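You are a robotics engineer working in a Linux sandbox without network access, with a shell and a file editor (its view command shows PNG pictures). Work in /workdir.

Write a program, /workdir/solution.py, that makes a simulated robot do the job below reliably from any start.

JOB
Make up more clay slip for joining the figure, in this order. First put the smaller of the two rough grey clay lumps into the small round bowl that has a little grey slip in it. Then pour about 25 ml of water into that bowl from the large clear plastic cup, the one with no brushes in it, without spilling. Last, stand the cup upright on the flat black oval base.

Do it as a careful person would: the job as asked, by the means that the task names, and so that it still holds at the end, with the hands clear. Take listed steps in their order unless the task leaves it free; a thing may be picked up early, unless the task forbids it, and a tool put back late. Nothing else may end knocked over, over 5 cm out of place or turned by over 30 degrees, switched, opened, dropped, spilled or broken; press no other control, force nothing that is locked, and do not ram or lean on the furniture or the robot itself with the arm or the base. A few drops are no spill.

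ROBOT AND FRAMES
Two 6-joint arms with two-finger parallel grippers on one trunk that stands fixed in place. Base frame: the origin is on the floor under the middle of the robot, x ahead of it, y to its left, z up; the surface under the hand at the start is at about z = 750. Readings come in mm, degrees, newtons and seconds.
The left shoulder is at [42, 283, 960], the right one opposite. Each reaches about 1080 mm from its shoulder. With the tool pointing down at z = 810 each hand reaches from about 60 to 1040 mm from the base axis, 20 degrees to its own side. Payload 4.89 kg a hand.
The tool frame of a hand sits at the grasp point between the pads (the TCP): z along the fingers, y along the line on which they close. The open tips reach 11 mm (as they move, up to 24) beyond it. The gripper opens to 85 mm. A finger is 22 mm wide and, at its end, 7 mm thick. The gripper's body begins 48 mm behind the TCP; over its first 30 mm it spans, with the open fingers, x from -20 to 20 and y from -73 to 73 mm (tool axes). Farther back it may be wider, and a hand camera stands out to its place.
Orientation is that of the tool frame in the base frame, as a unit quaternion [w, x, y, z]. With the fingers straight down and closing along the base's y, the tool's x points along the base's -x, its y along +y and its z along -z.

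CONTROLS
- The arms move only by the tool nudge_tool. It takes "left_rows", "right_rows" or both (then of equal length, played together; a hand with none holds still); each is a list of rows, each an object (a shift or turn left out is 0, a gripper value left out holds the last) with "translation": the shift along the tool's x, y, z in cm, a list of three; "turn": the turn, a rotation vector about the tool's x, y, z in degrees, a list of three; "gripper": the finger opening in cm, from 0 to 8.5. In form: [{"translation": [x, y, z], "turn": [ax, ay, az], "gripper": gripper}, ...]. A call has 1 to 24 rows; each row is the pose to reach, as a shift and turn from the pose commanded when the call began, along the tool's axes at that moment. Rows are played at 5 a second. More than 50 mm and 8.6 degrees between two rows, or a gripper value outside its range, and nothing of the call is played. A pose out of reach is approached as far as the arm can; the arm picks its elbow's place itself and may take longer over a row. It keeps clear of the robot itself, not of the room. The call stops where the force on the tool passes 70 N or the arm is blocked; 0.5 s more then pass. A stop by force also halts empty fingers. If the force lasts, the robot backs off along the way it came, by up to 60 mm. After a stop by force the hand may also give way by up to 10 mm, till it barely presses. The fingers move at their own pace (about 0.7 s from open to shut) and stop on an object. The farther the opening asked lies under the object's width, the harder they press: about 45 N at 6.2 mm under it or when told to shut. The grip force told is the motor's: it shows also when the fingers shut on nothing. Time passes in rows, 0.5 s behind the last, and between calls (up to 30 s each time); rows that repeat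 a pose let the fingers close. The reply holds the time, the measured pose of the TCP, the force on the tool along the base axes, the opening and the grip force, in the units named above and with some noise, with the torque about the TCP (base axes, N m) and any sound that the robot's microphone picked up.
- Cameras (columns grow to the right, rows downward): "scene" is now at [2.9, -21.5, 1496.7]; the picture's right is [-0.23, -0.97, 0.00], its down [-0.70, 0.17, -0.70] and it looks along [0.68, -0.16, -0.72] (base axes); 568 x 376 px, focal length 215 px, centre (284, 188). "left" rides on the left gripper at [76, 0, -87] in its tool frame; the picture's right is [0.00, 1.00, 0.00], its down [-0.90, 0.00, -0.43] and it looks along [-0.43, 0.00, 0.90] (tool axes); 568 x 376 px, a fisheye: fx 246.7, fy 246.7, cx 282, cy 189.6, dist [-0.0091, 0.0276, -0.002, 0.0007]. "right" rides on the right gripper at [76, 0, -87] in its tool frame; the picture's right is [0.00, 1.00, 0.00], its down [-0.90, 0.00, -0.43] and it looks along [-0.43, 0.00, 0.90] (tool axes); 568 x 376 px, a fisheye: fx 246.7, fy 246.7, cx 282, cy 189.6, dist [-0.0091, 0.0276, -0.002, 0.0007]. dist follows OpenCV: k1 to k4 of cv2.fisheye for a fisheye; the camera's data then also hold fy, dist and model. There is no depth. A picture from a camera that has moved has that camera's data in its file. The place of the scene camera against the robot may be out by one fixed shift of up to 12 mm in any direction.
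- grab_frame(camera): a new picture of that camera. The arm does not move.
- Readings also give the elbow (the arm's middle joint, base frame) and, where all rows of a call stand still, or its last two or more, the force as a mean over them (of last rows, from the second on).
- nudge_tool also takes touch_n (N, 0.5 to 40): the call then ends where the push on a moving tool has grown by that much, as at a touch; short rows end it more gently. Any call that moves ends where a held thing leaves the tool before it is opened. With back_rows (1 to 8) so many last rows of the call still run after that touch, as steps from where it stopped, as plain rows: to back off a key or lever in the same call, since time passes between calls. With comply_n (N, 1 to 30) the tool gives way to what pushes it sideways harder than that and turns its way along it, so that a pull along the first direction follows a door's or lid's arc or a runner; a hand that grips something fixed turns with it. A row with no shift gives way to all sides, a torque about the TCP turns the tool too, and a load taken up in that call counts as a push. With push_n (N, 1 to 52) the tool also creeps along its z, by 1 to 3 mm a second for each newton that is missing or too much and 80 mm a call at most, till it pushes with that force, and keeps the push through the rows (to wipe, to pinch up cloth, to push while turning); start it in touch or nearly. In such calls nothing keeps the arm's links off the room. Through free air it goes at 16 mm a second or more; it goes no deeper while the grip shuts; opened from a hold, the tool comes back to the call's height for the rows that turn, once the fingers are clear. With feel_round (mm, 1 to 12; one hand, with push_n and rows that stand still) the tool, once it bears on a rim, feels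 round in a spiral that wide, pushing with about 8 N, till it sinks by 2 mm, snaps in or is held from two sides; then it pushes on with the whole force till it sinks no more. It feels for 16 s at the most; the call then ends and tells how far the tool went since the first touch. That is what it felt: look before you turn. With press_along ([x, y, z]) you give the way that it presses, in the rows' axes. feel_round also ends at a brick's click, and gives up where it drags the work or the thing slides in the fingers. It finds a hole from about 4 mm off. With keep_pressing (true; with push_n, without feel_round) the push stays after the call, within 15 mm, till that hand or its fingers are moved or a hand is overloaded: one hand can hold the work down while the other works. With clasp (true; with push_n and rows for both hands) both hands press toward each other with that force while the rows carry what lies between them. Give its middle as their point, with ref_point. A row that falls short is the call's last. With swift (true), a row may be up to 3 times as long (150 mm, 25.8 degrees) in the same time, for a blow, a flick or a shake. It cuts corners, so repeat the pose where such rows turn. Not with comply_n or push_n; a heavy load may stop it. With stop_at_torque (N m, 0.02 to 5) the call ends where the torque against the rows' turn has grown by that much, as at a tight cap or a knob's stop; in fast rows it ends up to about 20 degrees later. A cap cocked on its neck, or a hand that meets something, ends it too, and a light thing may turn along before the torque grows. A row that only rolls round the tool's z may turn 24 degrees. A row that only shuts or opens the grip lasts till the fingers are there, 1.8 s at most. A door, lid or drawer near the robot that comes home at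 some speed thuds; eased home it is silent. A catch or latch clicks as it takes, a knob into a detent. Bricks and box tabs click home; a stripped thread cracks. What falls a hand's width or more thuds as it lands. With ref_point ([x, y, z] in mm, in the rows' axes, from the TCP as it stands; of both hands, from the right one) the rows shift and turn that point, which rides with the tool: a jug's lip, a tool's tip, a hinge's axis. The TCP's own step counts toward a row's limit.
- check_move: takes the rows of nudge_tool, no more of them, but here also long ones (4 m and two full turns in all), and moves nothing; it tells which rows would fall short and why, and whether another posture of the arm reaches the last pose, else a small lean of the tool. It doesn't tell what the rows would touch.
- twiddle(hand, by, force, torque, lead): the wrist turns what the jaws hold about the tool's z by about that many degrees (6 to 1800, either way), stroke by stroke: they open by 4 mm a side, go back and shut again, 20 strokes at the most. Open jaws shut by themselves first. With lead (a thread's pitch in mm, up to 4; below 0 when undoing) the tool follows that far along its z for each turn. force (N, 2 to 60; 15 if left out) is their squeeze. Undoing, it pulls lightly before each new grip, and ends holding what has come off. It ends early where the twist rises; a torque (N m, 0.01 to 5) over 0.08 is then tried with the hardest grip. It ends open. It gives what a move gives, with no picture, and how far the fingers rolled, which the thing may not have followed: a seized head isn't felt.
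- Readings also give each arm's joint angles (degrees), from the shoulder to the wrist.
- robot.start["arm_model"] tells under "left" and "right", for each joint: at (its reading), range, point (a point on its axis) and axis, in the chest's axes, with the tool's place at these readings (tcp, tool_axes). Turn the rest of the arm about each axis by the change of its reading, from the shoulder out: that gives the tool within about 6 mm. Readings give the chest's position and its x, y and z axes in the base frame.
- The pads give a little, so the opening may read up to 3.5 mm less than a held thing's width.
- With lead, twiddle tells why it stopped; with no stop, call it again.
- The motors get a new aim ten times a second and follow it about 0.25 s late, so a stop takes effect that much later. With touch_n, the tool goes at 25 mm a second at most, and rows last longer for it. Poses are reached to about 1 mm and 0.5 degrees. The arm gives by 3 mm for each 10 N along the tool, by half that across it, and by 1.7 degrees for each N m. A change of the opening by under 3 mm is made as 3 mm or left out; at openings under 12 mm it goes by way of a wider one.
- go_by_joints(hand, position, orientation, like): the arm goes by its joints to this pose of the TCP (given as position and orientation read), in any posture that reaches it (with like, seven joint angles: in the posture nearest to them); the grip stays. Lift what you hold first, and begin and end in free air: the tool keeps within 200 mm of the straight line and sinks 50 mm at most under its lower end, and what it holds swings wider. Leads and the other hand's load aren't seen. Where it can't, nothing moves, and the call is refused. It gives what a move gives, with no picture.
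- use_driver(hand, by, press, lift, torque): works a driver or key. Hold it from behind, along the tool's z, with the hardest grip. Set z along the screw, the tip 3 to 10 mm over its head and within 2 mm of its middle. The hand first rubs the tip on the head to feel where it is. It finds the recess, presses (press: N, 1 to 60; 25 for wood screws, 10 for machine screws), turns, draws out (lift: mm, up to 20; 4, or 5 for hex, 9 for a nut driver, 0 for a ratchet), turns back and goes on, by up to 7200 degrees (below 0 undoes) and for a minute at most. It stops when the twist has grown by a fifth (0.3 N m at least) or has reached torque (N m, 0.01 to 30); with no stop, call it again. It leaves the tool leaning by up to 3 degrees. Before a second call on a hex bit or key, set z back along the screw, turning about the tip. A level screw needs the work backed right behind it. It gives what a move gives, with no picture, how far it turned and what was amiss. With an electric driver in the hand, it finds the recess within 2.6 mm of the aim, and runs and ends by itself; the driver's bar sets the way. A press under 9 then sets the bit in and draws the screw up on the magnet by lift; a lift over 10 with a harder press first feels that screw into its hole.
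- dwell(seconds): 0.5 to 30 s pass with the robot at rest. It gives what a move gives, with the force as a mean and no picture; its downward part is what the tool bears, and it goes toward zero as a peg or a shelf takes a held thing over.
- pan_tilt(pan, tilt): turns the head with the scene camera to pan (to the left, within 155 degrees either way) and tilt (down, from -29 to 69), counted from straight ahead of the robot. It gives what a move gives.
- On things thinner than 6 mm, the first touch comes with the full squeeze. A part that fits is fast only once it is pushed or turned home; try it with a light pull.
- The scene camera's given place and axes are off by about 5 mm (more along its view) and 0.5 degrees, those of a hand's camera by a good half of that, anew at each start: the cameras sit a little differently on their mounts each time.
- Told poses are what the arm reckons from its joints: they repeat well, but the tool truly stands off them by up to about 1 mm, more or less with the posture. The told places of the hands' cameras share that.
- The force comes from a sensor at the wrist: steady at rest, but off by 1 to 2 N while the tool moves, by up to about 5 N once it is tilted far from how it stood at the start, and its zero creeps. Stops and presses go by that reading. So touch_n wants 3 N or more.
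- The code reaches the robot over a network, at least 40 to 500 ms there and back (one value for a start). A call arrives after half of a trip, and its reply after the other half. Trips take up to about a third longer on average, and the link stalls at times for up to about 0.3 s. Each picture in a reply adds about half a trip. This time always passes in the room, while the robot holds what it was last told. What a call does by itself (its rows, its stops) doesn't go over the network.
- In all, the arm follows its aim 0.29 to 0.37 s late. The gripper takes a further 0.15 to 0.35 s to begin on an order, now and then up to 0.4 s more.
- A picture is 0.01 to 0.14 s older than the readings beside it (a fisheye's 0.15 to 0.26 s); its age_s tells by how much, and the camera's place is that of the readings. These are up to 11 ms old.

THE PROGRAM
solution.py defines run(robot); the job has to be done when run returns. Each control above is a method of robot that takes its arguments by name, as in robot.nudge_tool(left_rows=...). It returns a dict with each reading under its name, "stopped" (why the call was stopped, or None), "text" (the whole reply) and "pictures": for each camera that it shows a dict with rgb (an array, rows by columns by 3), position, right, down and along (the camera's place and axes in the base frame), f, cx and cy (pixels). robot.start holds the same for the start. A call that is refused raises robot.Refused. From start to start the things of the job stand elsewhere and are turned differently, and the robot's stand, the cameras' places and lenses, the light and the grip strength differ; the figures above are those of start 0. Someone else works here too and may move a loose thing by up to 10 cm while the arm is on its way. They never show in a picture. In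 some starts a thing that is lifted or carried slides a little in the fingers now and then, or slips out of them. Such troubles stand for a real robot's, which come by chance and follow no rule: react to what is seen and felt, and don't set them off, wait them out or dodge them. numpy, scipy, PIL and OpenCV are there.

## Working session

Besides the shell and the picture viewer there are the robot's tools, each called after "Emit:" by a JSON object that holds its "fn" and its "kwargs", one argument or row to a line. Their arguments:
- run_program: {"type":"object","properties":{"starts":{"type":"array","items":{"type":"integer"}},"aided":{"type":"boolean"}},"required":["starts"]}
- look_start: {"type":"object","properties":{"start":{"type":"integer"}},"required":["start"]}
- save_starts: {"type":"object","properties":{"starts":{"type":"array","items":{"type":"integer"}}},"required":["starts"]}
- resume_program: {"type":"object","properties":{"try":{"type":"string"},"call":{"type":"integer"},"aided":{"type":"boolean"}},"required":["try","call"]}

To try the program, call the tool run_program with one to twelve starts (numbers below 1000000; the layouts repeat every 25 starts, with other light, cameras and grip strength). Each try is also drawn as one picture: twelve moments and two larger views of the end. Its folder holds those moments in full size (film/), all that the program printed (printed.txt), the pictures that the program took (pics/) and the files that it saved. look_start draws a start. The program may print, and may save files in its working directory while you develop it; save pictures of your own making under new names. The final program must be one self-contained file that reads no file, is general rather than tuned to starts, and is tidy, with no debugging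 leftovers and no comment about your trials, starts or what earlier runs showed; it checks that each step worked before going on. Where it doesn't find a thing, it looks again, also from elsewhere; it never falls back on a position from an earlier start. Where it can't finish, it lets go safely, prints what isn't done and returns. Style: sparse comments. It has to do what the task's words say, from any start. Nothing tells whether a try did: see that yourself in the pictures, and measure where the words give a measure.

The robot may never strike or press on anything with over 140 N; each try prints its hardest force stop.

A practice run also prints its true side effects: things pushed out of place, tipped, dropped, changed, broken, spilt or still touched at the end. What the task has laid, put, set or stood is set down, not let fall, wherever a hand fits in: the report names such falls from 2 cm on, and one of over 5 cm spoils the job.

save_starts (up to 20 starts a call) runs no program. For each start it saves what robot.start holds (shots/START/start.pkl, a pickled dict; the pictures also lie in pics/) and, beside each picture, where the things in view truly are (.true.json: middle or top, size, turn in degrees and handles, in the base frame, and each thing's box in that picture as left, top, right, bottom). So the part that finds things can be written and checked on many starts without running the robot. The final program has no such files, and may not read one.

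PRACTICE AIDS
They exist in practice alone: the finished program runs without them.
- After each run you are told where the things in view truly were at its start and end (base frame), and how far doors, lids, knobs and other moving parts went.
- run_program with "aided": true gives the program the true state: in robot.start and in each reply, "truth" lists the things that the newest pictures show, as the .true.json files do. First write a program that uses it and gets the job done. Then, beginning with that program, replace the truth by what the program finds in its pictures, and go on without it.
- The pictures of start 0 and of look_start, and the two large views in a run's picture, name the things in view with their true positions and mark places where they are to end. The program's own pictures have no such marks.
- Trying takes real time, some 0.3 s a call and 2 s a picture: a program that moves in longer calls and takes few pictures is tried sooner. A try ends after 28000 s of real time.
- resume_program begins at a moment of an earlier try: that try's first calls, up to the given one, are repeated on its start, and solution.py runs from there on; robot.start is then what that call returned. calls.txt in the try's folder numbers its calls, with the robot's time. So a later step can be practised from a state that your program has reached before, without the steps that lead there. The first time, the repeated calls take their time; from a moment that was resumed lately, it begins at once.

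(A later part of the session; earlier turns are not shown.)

View /workdir/view/a.png

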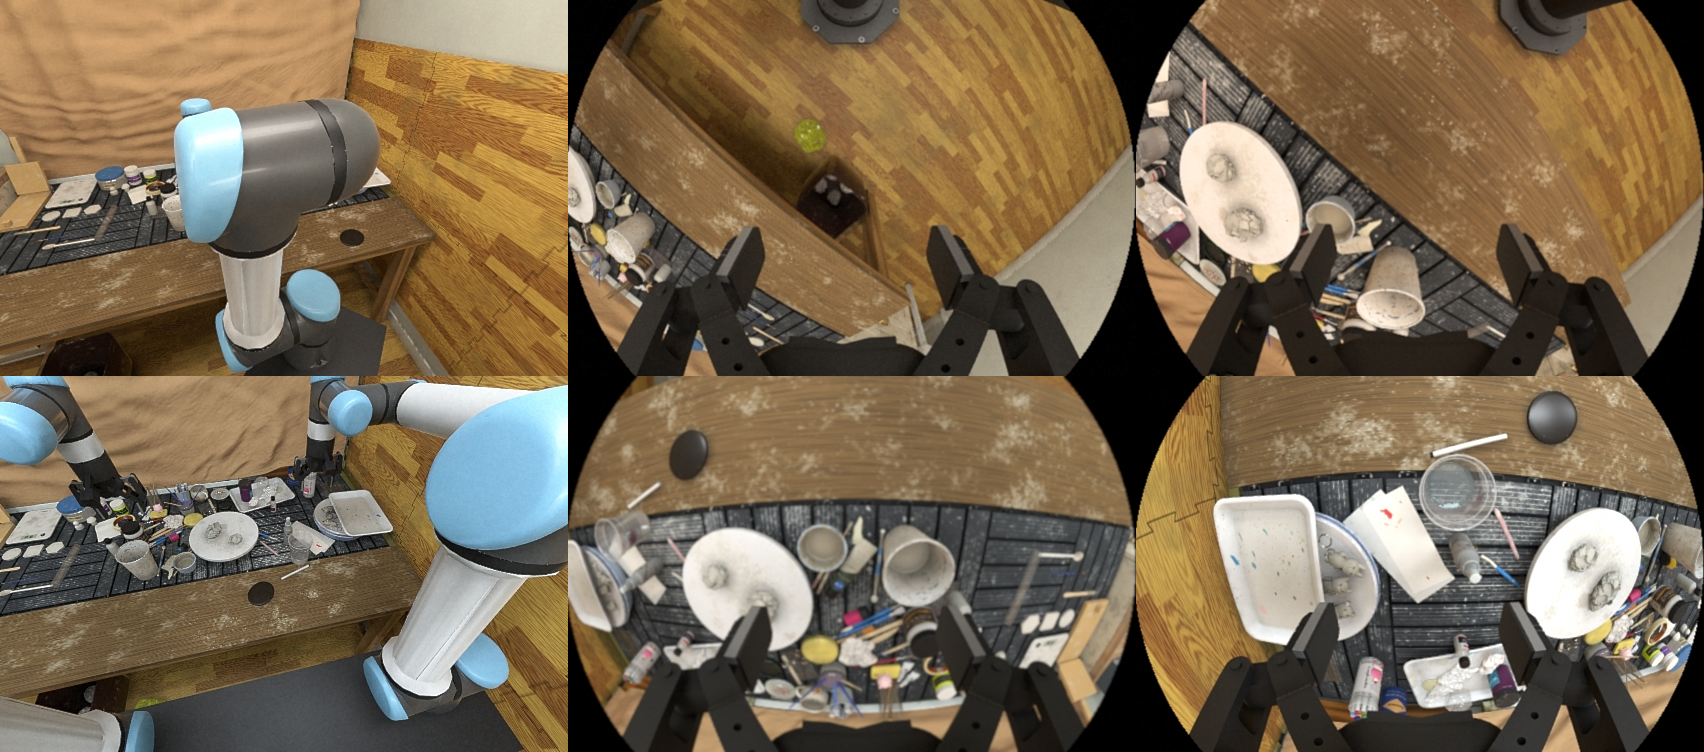

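```bash
cd /workdir; cat > dev/base.py <<'E'
import numpy as np, cv2, pickle, time
from scipy.spatial.transform import Rotation as Rot, Slerp

def quat_R(q): return Rot.from_quat([q[1],q[2],q[3],q[0]]).as_matrix()
def R_quat(R):
    q=Rot.from_matrix(R).as_quat(); return [float(q[3]),float(q[0]),float(q[1]),float(q[2])]
def tool_R(az,pitch,up=True):
    a,p=np.radians([az,pitch])
    z=np.array([np.cos(a)*np.cos(p),np.sin(a)*np.cos(p),-np.sin(p)])
    x=np.array([np.cos(a)*np.sin(p),np.sin(a)*np.sin(p),np.cos(p)])
    if not up: x=-x
    return np.column_stack([x,np.cross(z,x),z])
class Bot:
    def __init__(s,robot):
        s.r=robot; s.last=robot.start; s.n=0
        s.cmd={h:(np.array(s.last[h+'_position']),quat_R(s.last[h+'_orientation'])) for h in ('left','right')}
    def pose(s,h): return np.array(s.last[h+'_position']),quat_R(s.last[h+'_orientation'])
    def move(s,h,p,R=None,grip=None,step=30,turn=7,hold=1,**kw):
        p0,R0=s.cmd[h]; R=R0 if R is None else R; p=np.array(p,float)
        rv=Rot.from_matrix(R0.T@R).as_rotvec()
        n=max(1,int(np.ceil(max(np.linalg.norm(p-p0)/step,np.degrees(np.linalg.norm(rv))/turn))))
        P=[(p0+(p-p0)*k/n,R0@Rot.from_rotvec(rv*k/n).as_matrix()) for k in range(1,n+1)]
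        P+=[P[-1]]*hold
        return s.play(h,P,grip,**kw)
    def play(s,h,P,grip=None,**kw):
        for i in range(0,len(P),24):
            p0,R0=s.cmd[h]; rows=[]
            for p,R in P[i:i+24]:
                row={'translation':(R0.T@(p-p0)/10).tolist(),'turn':Rot.from_matrix(R0.T@R).as_rotvec(degrees=True).tolist()}
                if grip is not None: row['gripper']=grip/10
                rows.append(row)
            s.last=s.r.nudge_tool(**{h+'_rows':rows},**kw)
            s.cmd[h]=(p,R)
            if s.last['stopped']:
                print('stopped',s.last['stopped']); s.cmd[h]=s.pose(h); break
        return s.last
    def joints(s,h,p,R,like=None):
        kw={'like':like} if like is not None else {}
        s.last=s.r.go_by_joints(hand=h,position=[float(v) for v in p],orientation=R_quat(R),**kw)
        s.cmd[h]=s.pose(h); return s.last
    def snap(s,c,name=None):
        r=s.r.grab_frame(camera=c); pic=r['pictures'][c]
        s.n+=1
        pickle.dump(dict(pic=pic,state={k:v for k,v in s.last.items() if k!='pictures'},truth=r.get('truth')),open(f'{name or "s%03d"%s.n}.pkl','wb'))
        return pic
E
cat > dev/e1.py <<'E'
def run(robot):
    b=Bot(robot)
    print([m for m in dir(robot) if not m.startswith('_')])
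    T={t['name']:t for t in robot.start['truth']}
    print(T['clear water cup'],T['slip bowl'])
    cup=np.array(T['clear water cup']['centre']); bowl=np.array(T['slip bowl']['centre'])
    t=time.time()
    r=b.move('right',[cup[0]-60,cup[1],1000])
    print(time.time()-t, r.keys(), r['text'], r['pictures'].keys())
    t=time.time(); r=robot.grab_frame(camera='right'); print(time.time()-t,r.keys(),r['text'])
    b.snap('right')
    for d in [0.5,2,2,2,10,10,30]:
        r=robot.dwell(seconds=d); print(d,r['time'],r['right_contact_force'],r['right_wrist_torque'],r['left_contact_force'],r['left_wrist_torque'])
    print(r['text'])
    b.move('right',[cup[0]+76,cup[1],960]); b.snap('right')
    b.move('left',[bowl[0]+76,bowl[1],920]); b.snap('left')
    b.move('left',[bowl[0]+76,bowl[1]-180,920]); b.snap('left')
    b.move('left',[bowl[0]-100,bowl[1]+100,1050])
    b.move('right',[cup[0]-100,cup[1]-100,1050])
    for pitch,z in [(45,950),(20,900)]:
        R=tool_R(50,pitch)
        p=np.array([cup[0],cup[1],z])-np.array([np.cos(np.radians(50)),np.sin(np.radians(50)),0])*130
        try:
            if pitch==45: r=b.joints('right',p+[0,0,80],R)
            r=b.move('right',p,R); print(r['text'])
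        except robot.Refused as e: print('ref',e)
        b.snap('right')
    b.snap('scene')
E
cat dev/base.py dev/e1.py > solution.py
```

```text
(no output)
```

Emit:
{"fn": "run_program", "kwargs": {
  "starts": [2],
  "aided": true
}}

```text
start 2: the program ran to its end; ended at 83 s after 24 calls; force stops 0; side effects: none; picture: runs/003_start2/film.png
truly, at the start (base frame, mm): small clay lump middle [632.0, 72.0, 820.0]; slip bowl middle [593.0, 277.0, 770.0], turned -90.0 degrees; clear water cup middle [780.0, -148.0, 804.0], turned -142.0 degrees; black oval base middle [344.0, -139.0, 754.0], turned 43.0 degrees; spray button middle [635.0, -141.0, 876.0], slid to -0.0 (shut 0.0, open 6.0); big clay lump middle [702.0, 157.0, 821.0]; clay-crusted tub middle [600.0, 426.0, 812.0], turned -50.0 degrees; blue paint tube middle [648.0, 322.0, 761.0], turned -36.0 degrees; turntable plate middle [686.0, 115.0, 804.0], turned to -0.0 degrees (shut 0.0, open 360.0); pink-tipped stick middle [666.0, 263.0, 754.0], turned -31.0 degrees; grey wooden stick middle [675.0, 272.0, 754.0], turned -26.0 degrees; small spray bottle middle [635.0, -141.0, 807.0], turned -90.0 degrees; cream plastic smoother middle [572.0, 340.0, 751.0], turned -6.0 degrees; blue ball tool middle [646.0, 379.0, 756.0], turned 176.0 degrees; lid middle [657.0, 414.0, 764.0], turned -16.0 degrees; lid middle [745.0, 354.0, 764.0], turned -150.0 degrees
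truly, at the end (base frame, mm): small clay lump middle [632.0, 72.0, 820.0]; slip bowl middle [593.0, 277.0, 770.0], turned -90.0 degrees; clear water cup middle [780.0, -148.0, 804.0], turned -142.0 degrees; black oval base middle [344.0, -139.0, 754.0], turned 43.0 degrees; spray button middle [635.0, -141.0, 876.0], slid to -0.0 (shut 0.0, open 6.0); clay rabbit charm middle [649.0, -328.0, 809.0], turned -118.0 degrees; small spray bottle middle [635.0, -141.0, 807.0], turned -90.0 degrees; clay cat charm middle [690.0, -354.0, 809.0], turned -85.0 degrees; grey tissue middle [652.0, -243.0, 750.0], its own corners [[543.0, -272.0, 750.0], [597.0, -342.0, 750.0], [761.0, -213.0, 750.0], [706.0, -144.0, 750.0]], 100% lying open; clay bear charm middle [742.0, -355.0, 808.0], turned -77.0 degrees; paint-stained tissue middle [638.0, -228.0, 751.0], its own corners [[538.0, -237.0, 750.0], [573.0, -305.0, 751.0], [739.0, -219.0, 751.0], [704.0, -152.0, 751.0]], 100% lying open; white drying plate middle [694.0, -407.0, 802.0], turned -90.0 degrees; lid middle [855.0, -122.0, 822.0], turned -162.0 degrees; grey plastic dish middle [694.0, -407.0, 780.0], turned -90.0 degrees; blue plastic dish middle [694.0, -407.0, 772.0], turned -90.0 degrees; small varnish bottle middle [855.0, -122.0, 788.0], turned -162.0 degrees
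truly, parts that move: spray button slides from 0 (shut) to 6 (open) mm: -0 at the start, -0 to -0 on the way, -0 at the end; turntable plate turns from 0 (shut) to 360 (open) degrees: -0 at the start, -0 to -0 on the way, -0 at the end

right_position: [720.1, -147.7, 1000.4]
right_orientation: [0.0, 0.0, 1.0, 0.0]
right_contact_force: [-0.8, 0.4, 0.5]
right_mean force: [-0.63, 0.16, 0.46]
right_wrist_torque: [-0.06, -0.11, 0.0]
right_gripper_width: 85.3
right_grasp_force: 0.0
right_joint angles: [11.6, 30.9, 0.0, 71.2, 102.1, 90.0, 11.6]
right_elbow: [271.9, -368.8, 1325.0]
chest position: [0.1, -0.0, 959.9]
chest axes: [[1.0, 0.0, 0.0], [0.0, 1.0, 0.0], [0.0, 0.0, 1.0]]
head pan, tilt: [-8.5, 56.2]
time: 80.1
left_position: [492.9, 376.8, 1049.7]
left_orientation: [0.0, 0.0, 1.0, 0.0]
left_contact_force: [0.1, 0.0, 0.1]
left_wrist_torque: [0.0, 0.02, -0.01]
left_gripper_width: 85.3
left_grasp_force: 0.2
left_joint angles: [-12.2, -9.2, 0.0, 112.2, 103.0, 90.0, -12.2]
left_elbow: [-4.9, 399.0, 1380.0]
right_position: [696.3, -247.8, 950.4]
right_orientation: [-0.162, 0.839, 0.388, 0.346]
right_contact_force: [-1.0, -2.1, -0.9]
right_wrist_torque: [0.33, -0.14, 0.14]
right_gripper_width: 85.3
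right_grasp_force: 0.1
right_joint angles: [-10.2, 20.4, 0.0, 115.5, 162.3, 52.2, 129.4]
right_elbow: [206.9, -438.8, 1358.0]
right joints allow a turn about the tool's z of: [40.0, -300.0]
chest position: [-0.0, -0.0, 959.9]
chest axes: [[1.0, 0.0, 0.0001], [0.0, 1.0, 0.0], [-0.0001, 0.0, 1.0]]
head pan, tilt: [-8.5, 56.2]
stopped stopped in row 5 (right hand): the arm was blocked (forearm on something outside); the commanded pose is now the measured one
time: 82.8
left_position: [493.0, 376.8, 1049.6]
left_orientation: [0.0, 0.0, 1.0, 0.0]
left_contact_force: [0.0, 0.0, -0.3]
left_wrist_torque: [0.01, 0.0, 0.0]
left_gripper_width: 85.3
left_grasp_force: 0.1
left_joint angles: [-12.2, -9.2, 0.0, 112.2, 103.0, 90.0, -12.2]
left_elbow: [-4.9, 399.0, 1380.0]
right_position: [695.2, -232.0, 901.9]
right_orientation: [-0.238, 0.75, 0.349, 0.508]
right_contact_force: [-1.8, -1.9, -1.4]
right_wrist_torque: [0.3, -0.21, 0.08]
right_gripper_width: 85.3
right_grasp_force: 0.0
right_joint angles: [-14.0, 39.8, 0.0, 120.4, 208.0, 33.4, 143.0]
right_elbow: [325.8, -479.1, 1286.1]
right joints allow a turn about the tool's z of: [30.0, -310.0]
the right forearm leant on something, up to 43 N
chest position: [0.1, -0.0, 959.9]
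chest axes: [[1.0, -0.0001, 0.0], [0.0001, 1.0, 0.0], [0.0, 0.0, 1.0]]
head pan, tilt: [-8.5, 56.2]
hardest press of base, trunk or arm so far: 41 N
stops so far: 1
stopped in row 5 (right hand): the arm was blocked (forearm on something outside); the commanded pose is now the measured one
```

```bash
cd /workdir; ls runs/003_start2 runs/003_start2/*/; head -c 3500 runs/003_start2/printed.txt; grep -A12 '^0.5 ' runs/003_start2/printed.txt; cat runs/003_start2/calls.txt | cut -c1-150 | head -30
cat > dev/mont.py <<'E'
import sys,glob,pickle,cv2,numpy as np
def load(f):
    return pickle.load(open(f,'rb'))['pic']['rgb'][:,:,::-1].copy() if f.endswith('pkl') else cv2.imread(f)
def mont(ims,cols,out='/workdir/view/a.png',sc=1):
    ims=[cv2.resize(i,None,fx=sc,fy=sc,interpolation=cv2.INTER_CUBIC if sc>1 else cv2.INTER_AREA) for i in ims]
    h=max(i.shape[0] for i in ims); w=max(i.shape[1] for i in ims)
    ims=[cv2.copyMakeBorder(i if i.ndim==3 else cv2.cvtColor(i,cv2.COLOR_GRAY2BGR),0,h-i.shape[0],0,w-i.shape[1],0) for i in ims]
    while len(ims)%cols: ims.append(ims[0]*0)
    cv2.imwrite(out,np.vstack([np.hstack(ims[i:i+cols]) for i in range(0,len(ims),cols)]))
if __name__=='__main__':
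    mont([load(f) for f in sys.argv[3:]],int(sys.argv[1]),sc=float(sys.argv[2]))
E
python3 dev/mont.py 2 1.5 runs/003_start2/s00[1-6].pkl
```

```text
runs/003_start2:
calls.txt
film
film.png
pics
printed.txt
s001.pkl
s002.pkl
s003.pkl
s004.pkl
s005.pkl
s006.pkl
s007.pkl
solution.py

runs/003_start2/film/:
00_0s.png
01_6s.png
02_11s.png
03_22s.png
04_33s.png
05_63s.png
06_63s.png
07_69s.png
08_75s.png
09_83s.png
10_83s.png
11_83s.png

runs/003_start2/pics/:
000_left.json
000_left.png
000_right.json
000_right.png
000_scene.json
000_scene.png
002_right.json
002_right.png
003_right.json
003_right.png
017_right.json
017_right.png
019_left.json
019_left.png
022_left.json
022_left.png
028_right.json
028_right.png
031_right.json
031_right.png
032_scene.json
032_scene.png
['Refused', 'start']
{'name': 'clear water cup', 'centre': [780.0, -148.0, 804.0], 'size': [93.0, 91.0, 109.0], 'yaw': -142.0, 'tilt': 0, 'foot_top_z': [750.0, 859.0]} {'name': 'slip bowl', 'centre': [593.0, 277.0, 770.0], 'size': [86.0, 86.0, 41.0], 'yaw': -90.0, 'tilt': 0, 'foot_top_z': [750.0, 791.0]}
1.498617172241211 dict_keys(['stopped', 'text', 'time', 'left_position', 'left_orientation', 'left_contact_force', 'left_wrist_torque', 'left_gripper_width', 'left_grasp_force', 'left_joint angles', 'left_elbow', 'right_position', 'right_orientation', 'right_contact_force', 'right_wrist_torque', 'right_gripper_width', 'right_grasp_force', 'right_joint angles', 'right_elbow', "right joints allow a turn about the tool's z of", 'chest position', 'chest axes', 'head pan, tilt', 'truth', 'pictures']) time: 2.5
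left_position: [608.2, 270.9, 1084.5]
left_orientation: [0.0, 0.0, 1.0, 0.0]
left_contact_force: [0.2, -0.1, 0.2]
left_wrist_torque: [0.01, 0.02, -0.01]
left_gripper_width: 85.3
left_grasp_force: 0.1
left_joint angles: [1.6, 8.6, 0.0, 89.2, 97.9, 90.0, 1.6]
left_elbow: [124.0, 410.9, 1380.1]
right_position: [720.2, -147.8, 1000.2]
right_orientation: [-0.001, 0.0, 1.0, 0.0]
right_contact_force: [0.1, 0.1, 0.3]
right_wrist_torque: [-0.02, 0.01, 0.0]
right_gripper_width: 85.3
right_grasp_force: 0.0
right_joint angles: [11.6, 30.9, 0.0, 71.2, 102.1, 89.9, 11.6]
right_elbow: [273.1, -369.0, 1325.0]
right joints allow a turn about the tool's z of: [160.0, -180.0]
chest position: [0.1, -0.0, 959.9]
chest axes: [[1.0, 0.0, 0.0], [0.0, 1.0, 0.0], [0.0, 0.0, 1.0]]
head pan, tilt: [-8.5, 56.2] dict_keys([])
1.4154138565063477 dict_keys(['stopped', 'text', 'taken', 'truth', 'pictures']) taken
0.5 3.7 [-0.8, 0.1, 0.2] [-0.01, -0.1, 0.0] [0.0, 0.0, 0.2] [0.0, 0.0, -0.01]
2 6.3 [-0.6, 0.3, 0.6] [-0.05, -0.08, 0.0] [-0.1, -0.1, 0.0] [0.02, -0.02, -0.01]
2 8.9 [-0.2, 0.4, 0.3] [-0.07, -0.02, 0.0] [0.1, 0.1, 0.4] [-0.01, 0.01, -0.01]
2 11.4 [-0.7, 0.5, 0.5] [-0.08, -0.09, 0.0] [0.0, 0.3, 0.2] [-0.04, -0.01, -0.01]
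10 22.0 [-0.5, 0.3, 0.4] [-0.06, -0.07, -0.01] [-0.2, 0.0, 0.3] [0.0, -0.03, -0.01]
10 32.6 [-0.8, 0.2, 0.7] [-0.04, -0.1, -0.01] [-0.2, -0.2, 0.2] [0.03, -0.03, 0.0]
30 63.1 [-0.8, 0.4, 0.5] [-0.06, -0.11, 0.0] [-0.1, 0.0, -0.2] [0.0, -0.01, -0.02]
time: 63.1
left_position: [608.2, 270.9, 1084.5]
left_orientation: [0.0, 0.0, 1.0, 0.0]
left_contact_force: [-0.1, 0.0, -0.2]
left_mean force: [-0.08, -0.02, 0.16]
left_wrist_torque: [0.0, -0.01, -0.02]
left_gripper_width: 85.3
left_grasp_force: 0.0
left_joint angles: [1.6, 8.6, 0.0, 89.2, 97.9, 90.0, 1.6]
left_elbow: [124.0, 410.9, 1380.1]
right_position: [720.1, -147.7, 1000.4]
right_orientation: [0.0, 0.0, 1.0, 0.0]
right_contact_force: [-0.8, 0.4, 0.5]
right_mean force: [-0.63, 0.16, 0.46]
right_wrist_torque: [-0.06, -0.11, 0.0]
right_gripper_width: 85.3
right_grasp_force: 0.0
right_joint angles: [11.6, 30.9, 0.0, 71.2, 102.1, 90.0, 11.6]
right_elbow: [271.9, -368.8, 1325.0]
chest position: [0.1, -0.0, 959.9]
chest axes: [[1.0, 0.0, 0.0], [0.0, 1.0, 0.0], [0.0, 0.0, 1.0]]
head pan, tilt: [-8.5, 56.2]
time: 80.1
left_position: [492.9, 376.8, 1049.7]
left_orientation: [0.0, 0.0, 1.0, 0.0]
left_contact_force: [0.1, 0.0, 0.1]
left_wrist_torque: [0.0, 0.02, -0.01]
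left_gripper_width: 85.3
left_grasp_force: 0.2
left_joint angles: [-12.2, -9.2, 0.0, 112.2, 103.0, 90.0, -12.2]
left_elbow: [-4.9, 399.0, 1380.0]
right_position: [696.3, -247.8, 950.4]
right_orientation: [-0.162, 0.839, 0.388, 0.346]
right0.5 3.7 [-0.8, 0.1, 0.2] [-0.01, -0.1, 0.0] [0.0, 0.0, 0.2] [0.0, 0.0, -0.01]
2 6.3 [-0.6, 0.3, 0.6] [-0.05, -0.08, 0.0] [-0.1, -0.1, 0.0] [0.02, -0.02, -0.01]
2 8.9 [-0.2, 0.4, 0.3] [-0.07, -0.02, 0.0] [0.1, 0.1, 0.4] [-0.01, 0.01, -0.01]
2 11.4 [-0.7, 0.5, 0.5] [-0.08, -0.09, 0.0] [0.0, 0.3, 0.2] [-0.04, -0.01, -0.01]
10 22.0 [-0.5, 0.3, 0.4] [-0.06, -0.07, -0.01] [-0.2, 0.0, 0.3] [0.0, -0.03, -0.01]
10 32.6 [-0.8, 0.2, 0.7] [-0.04, -0.1, -0.01] [-0.2, -0.2, 0.2] [0.03, -0.03, 0.0]
30 63.1 [-0.8, 0.4, 0.5] [-0.06, -0.11, 0.0] [-0.1, 0.0, -0.2] [0.0, -0.01, -0.02]
time: 63.1
left_position: [608.2, 270.9, 1084.5]
left_orientation: [0.0, 0.0, 1.0, 0.0]
left_contact_force: [-0.1, 0.0, -0.2]
left_mean force: [-0.08, -0.02, 0.16]
left_wrist_torque: [0.0, -0.01, -0.02]
1 2.5 s nudge_tool
2 2.5 s grab_frame
3 2.6 s grab_frame
4 3.7 s dwell
5 6.3 s dwell
6 8.9 s dwell
7 11.4 s dwell
8 22.0 s dwell
9 32.6 s dwell
10 63.1 s dwell
11 65.0 s nudge_tool
12 65.1 s grab_frame
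13 67.2 s nudge_tool
14 67.3 s grab_frame
15 69.4 s nudge_tool
16 69.5 s grab_frame
17 72.8 s nudge_tool
18 75.3 s nudge_tool
19 78.6 s go_by_joints
20 80.1 s nudge_tool
21 80.2 s grab_frame
22 82.8 s nudge_tool
23 82.8 s grab_frame
24 83.0 s grab_frame
```

View /workdir/view/a.png

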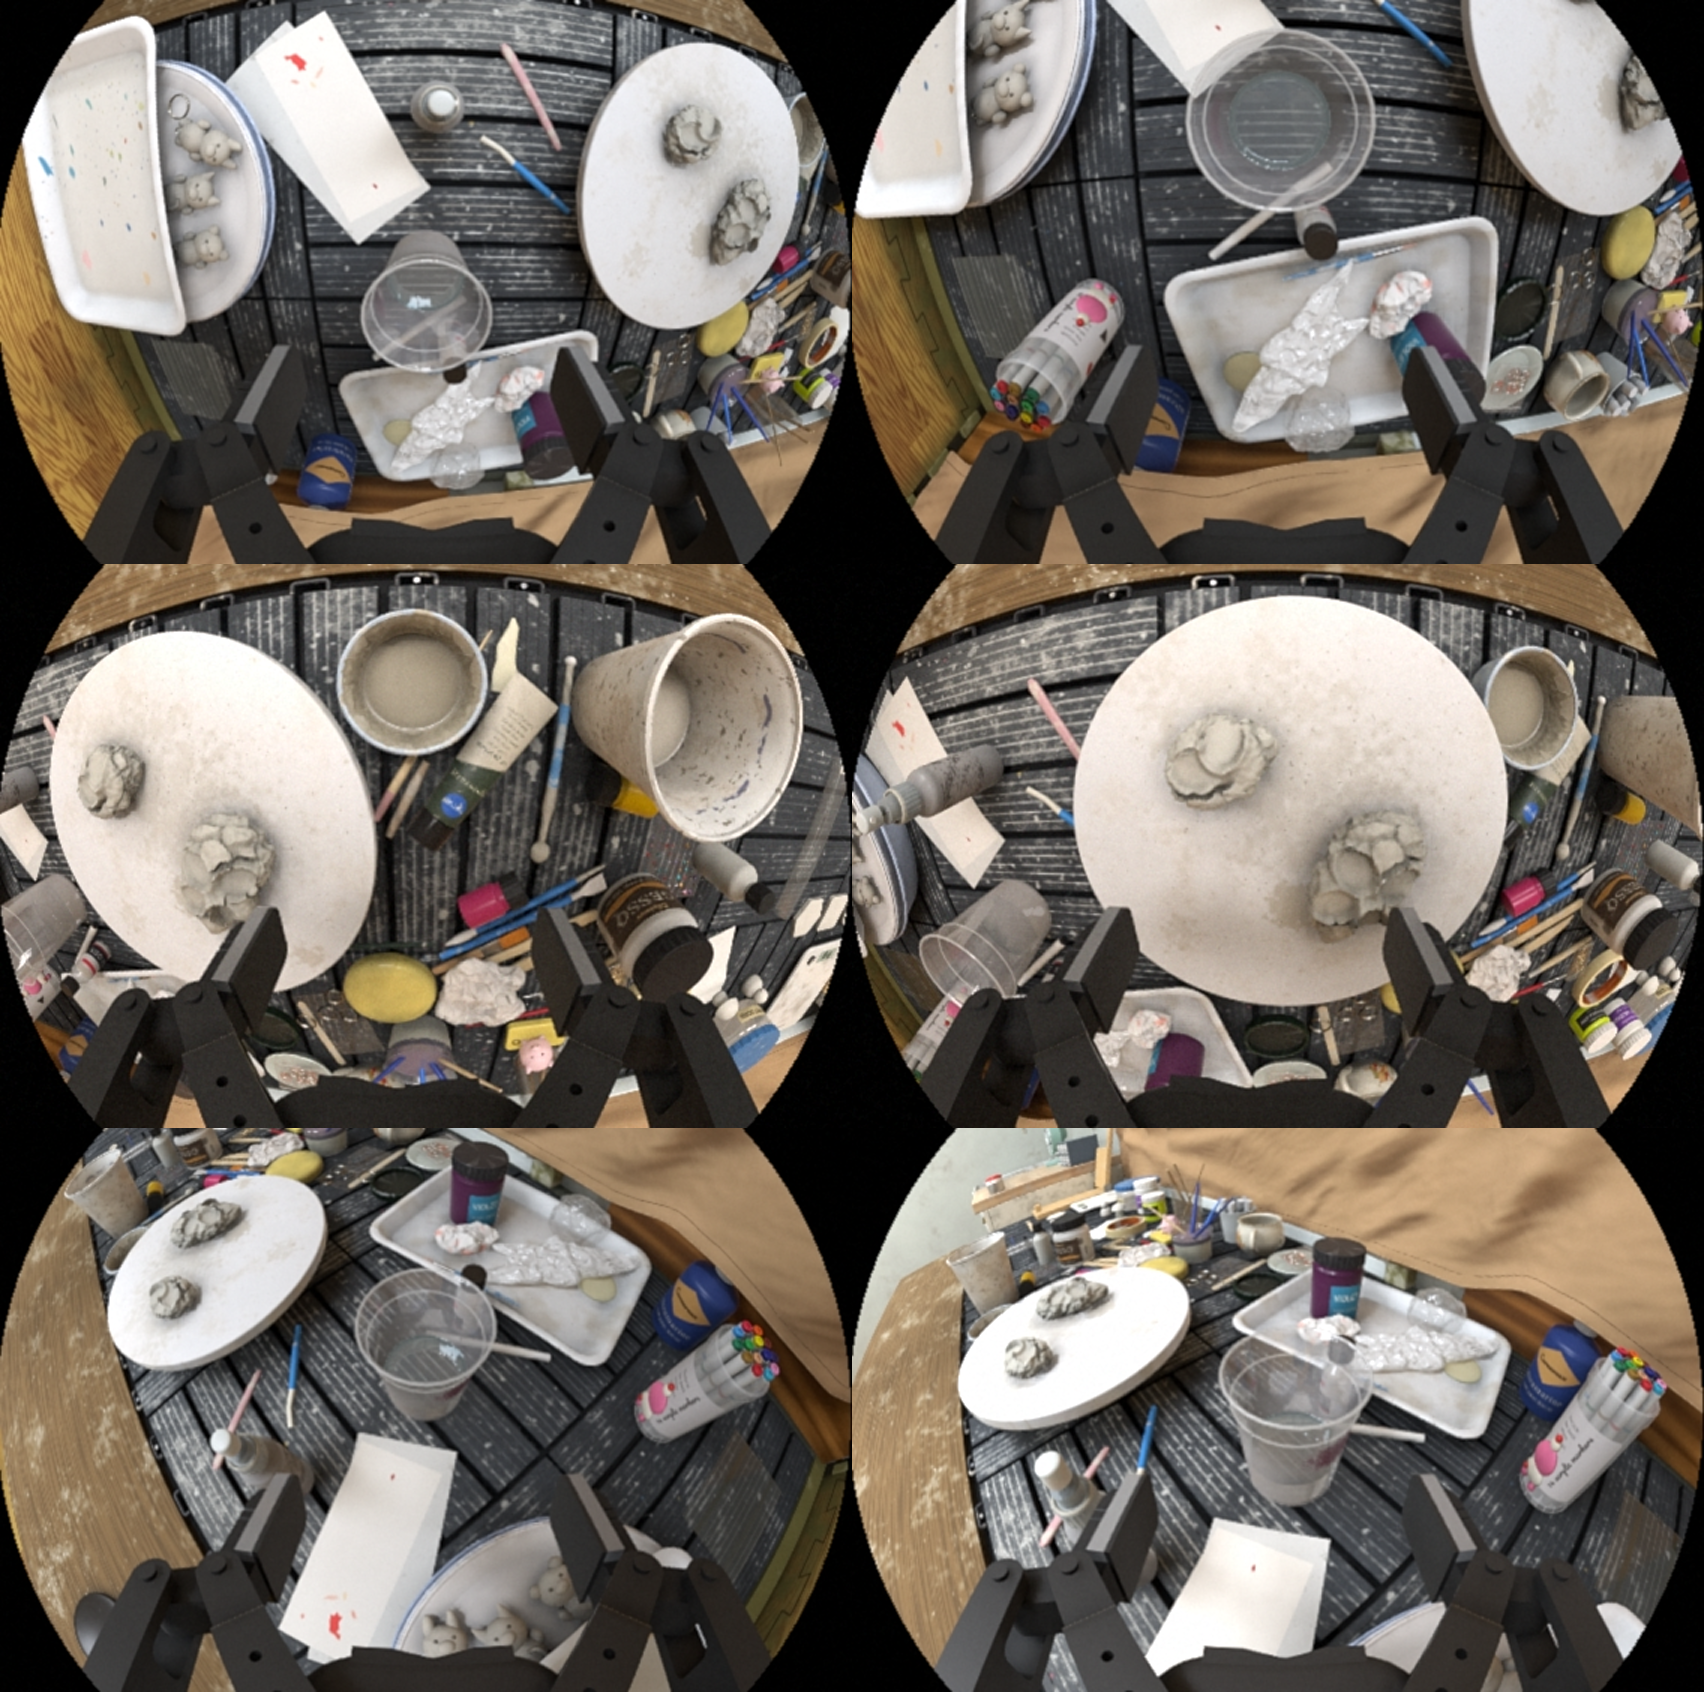

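View /workdir/runs/003_start2/film.png

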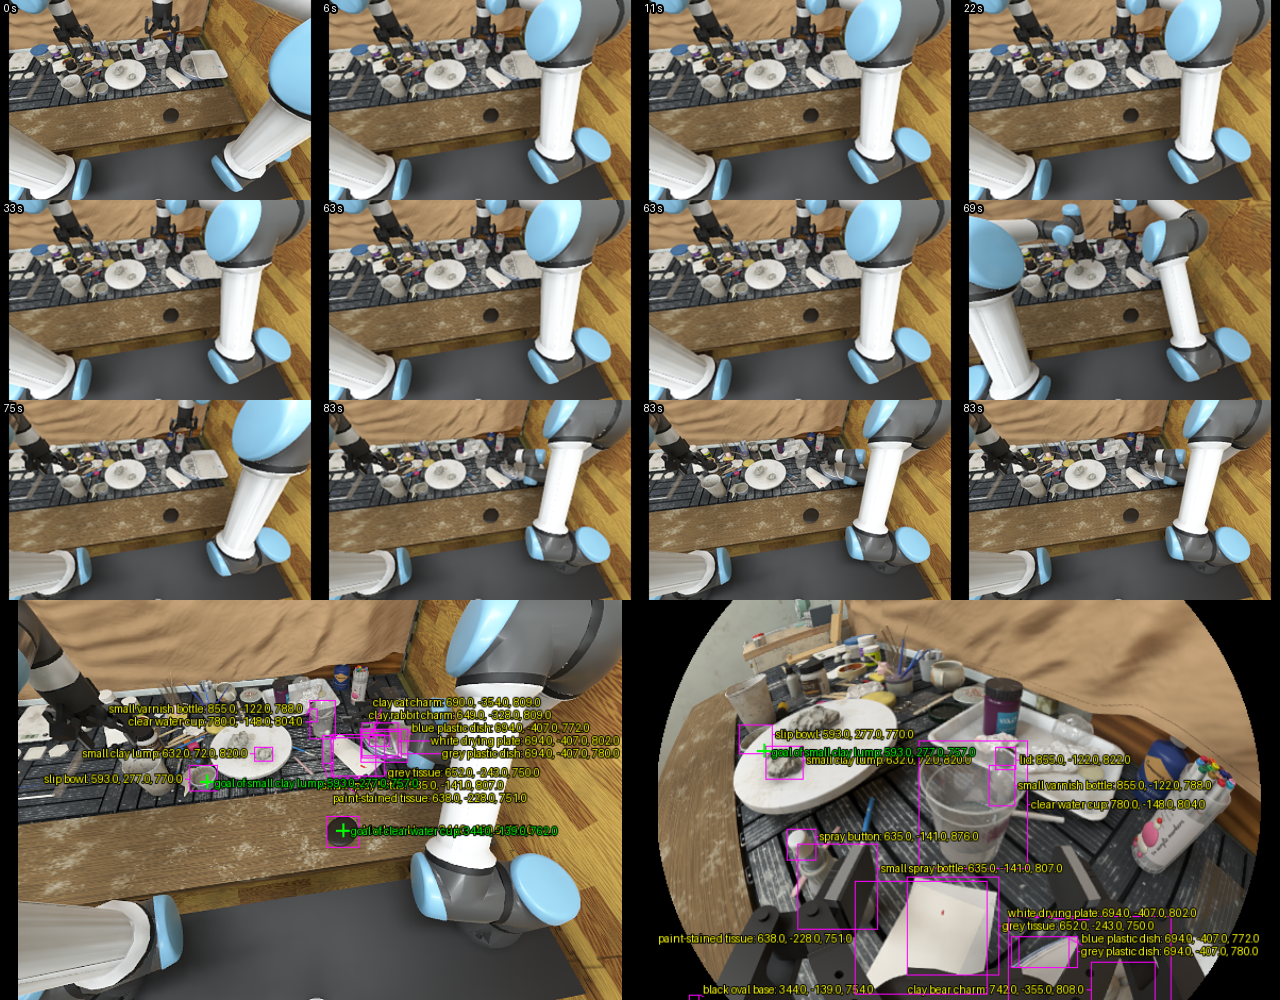

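```bash
cd /workdir; cat > dev/geo.py <<'E'
import numpy as np, cv2
def project(c,P):
    d=np.asarray(P,float)-c['position']
    x,y,z=d@c['right'],d@c['down'],d@c['along']
    if c.get('model')=='fisheye':
        r=np.hypot(x,y)+1e-9; t=np.arctan2(r,z); k=c['dist']; t2=t*t
        s=t*(1+t2*(k[0]+t2*(k[1]+t2*(k[2]+t2*k[3]))))/r
        return np.stack([c['cx']+c['f']*x*s,c['cy']+c['fy']*y*s],-1)
    z=np.where(z>1,z,1e-3)
    return np.stack([c['cx']+c['f']*x/z,c['cy']+c['f']*y/z],-1)
def sample(img,uv):
    uv=np.asarray(uv,np.float32); sh=uv.shape[:-1]
    if uv.ndim==3: return cv2.remap(img,uv[...,0],uv[...,1],cv2.INTER_CUBIC)
    m=uv.reshape(1,-1,2)
    o=cv2.remap(img,m[...,0],m[...,1],cv2.INTER_LINEAR)
    return o.reshape(sh+o.shape[2:])
def look_at(c,P,half=80,n=500,up=(0,0,1)):
    d=np.asarray(P,float)-c['position']; d/=np.linalg.norm(d)
    r=np.cross(d,up); 
    if np.linalg.norm(r)<.2: r=c['right']-d*(d@c['right'])
    r/=np.linalg.norm(r); dn=np.cross(d,r)
    g=np.linspace(-half,half,n)
    Q=np.asarray(P)+g[None,:,None]*r+g[:,None,None]*dn
    return sample(c['rgb'],project(c,Q))
E
python3 - <<'E'
import sys; sys.path.insert(0,'dev')
from geo import *; from mont import mont; import pickle
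ims=[]
for n in [1,2,5,6]:
    c=pickle.load(open(f'runs/003_start2/s00{n}.pkl','rb'))['pic']
    ims.append(look_at(c,[780,-148,805],75,400)[:,:,::-1])
mont(ims,4)
d=pickle.load(open('shots/2/start.pkl','rb'))
from scipy.spatial.transform import Rotation as Rot
m=d['arm_model']['right']
def fk(q):
    R=np.eye(3);t=np.zeros(3);pts=[]
    for i in range(7):
        p=np.array(m['point'][i]);a=np.array(m['axis'][i])
        pts.append(R@p+t)
        Q=Rot.from_rotvec(a*np.radians(q[i]-m['at'][i])).as_matrix()
        t=R@(p-Q@p)+t;R=R@Q
    return np.array(pts+[R@np.array(m['tcp'])+t])+[0,0,960],R@np.array(m['tool_axes']).T
print(fk([-14.0, 39.8, 0.0, 120.4, 208.0, 33.4, 143.0])[0].round())
print(fk([0]*7)[0].round(1),fk([0]*7)[1].round(3))
m=d['arm_model']['left'];print(fk([0]*7)[0].round(1),fk([0]*7)[1].round(3))
E
```

```text
[[  60. -420.  960.]
 [  93. -286.  960.]
 [  93. -286.  960.]
 [ 326. -479. 1286.]
 [ 454. -511.  918.]
 [ 485. -388.  918.]
 [ 610. -333.  955.]
 [ 695. -232.  902.]]
[[  60.  -420.   960. ]
 [  60.  -282.   960. ]
 [  60.  -282.   960. ]
 [  60.  -413.  1385. ]
 [  60.  -413.1 1776.9]
 [  60.  -286.  1776.9]
 [ 160.  -186.  1777. ]
 [ 160.   -43.9 1777. ]] [[-1. -0.  0.]
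 [ 0. -0.  1.]
 [-0.  1.  0.]]
[[  60.   420.   960. ]
 [  60.   282.   960. ]
 [  60.   282.   960. ]
 [  60.1  413.  1385. ]
 [  60.1  413.  1777. ]
 [  60.1  286.  1777. ]
 [ 160.2  186.  1776.9]
 [ 160.2   44.  1777. ]] [[-1. -0.  0.]
 [-0. -0. -1.]
 [ 0. -1.  0.]]
```

View /workdir/view/a.png

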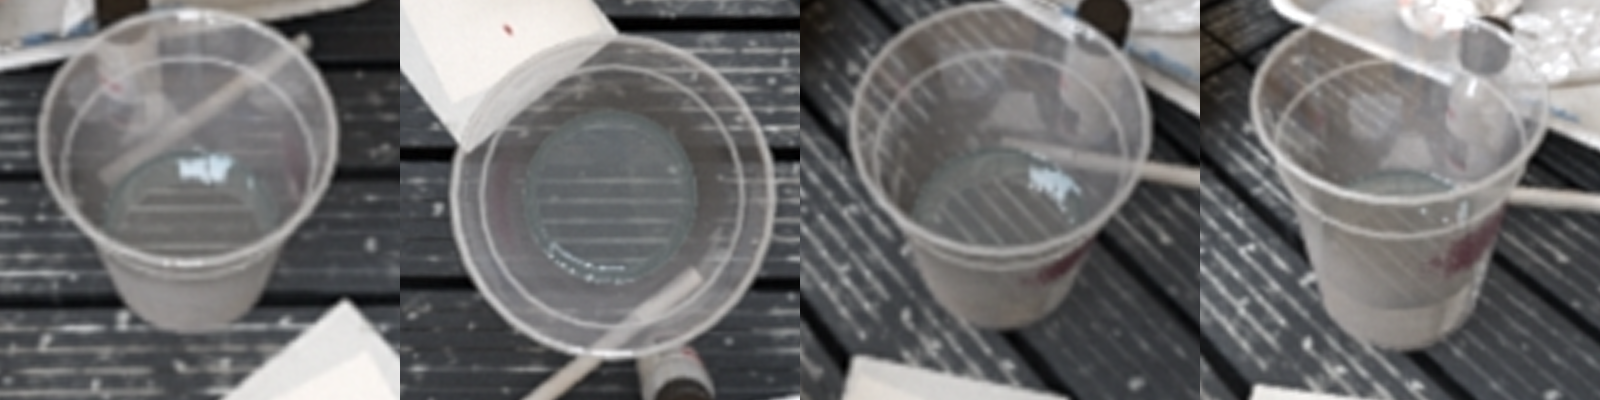

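```bash
cd /workdir; python3 dev/mont.py 2 1.4 runs/003_start2/film/08_75s.png runs/003_start2/film/09_83s.png shots/11/pics/000_scene.png shots/0/pics/000_scene.png; tail -3 runs/003_start2/printed.txt
```

```text
hardest press of base, trunk or arm so far: 41 N
stops so far: 1
stopped in row 5 (right hand): the arm was blocked (forearm on something outside); the commanded pose is now the measured one
```

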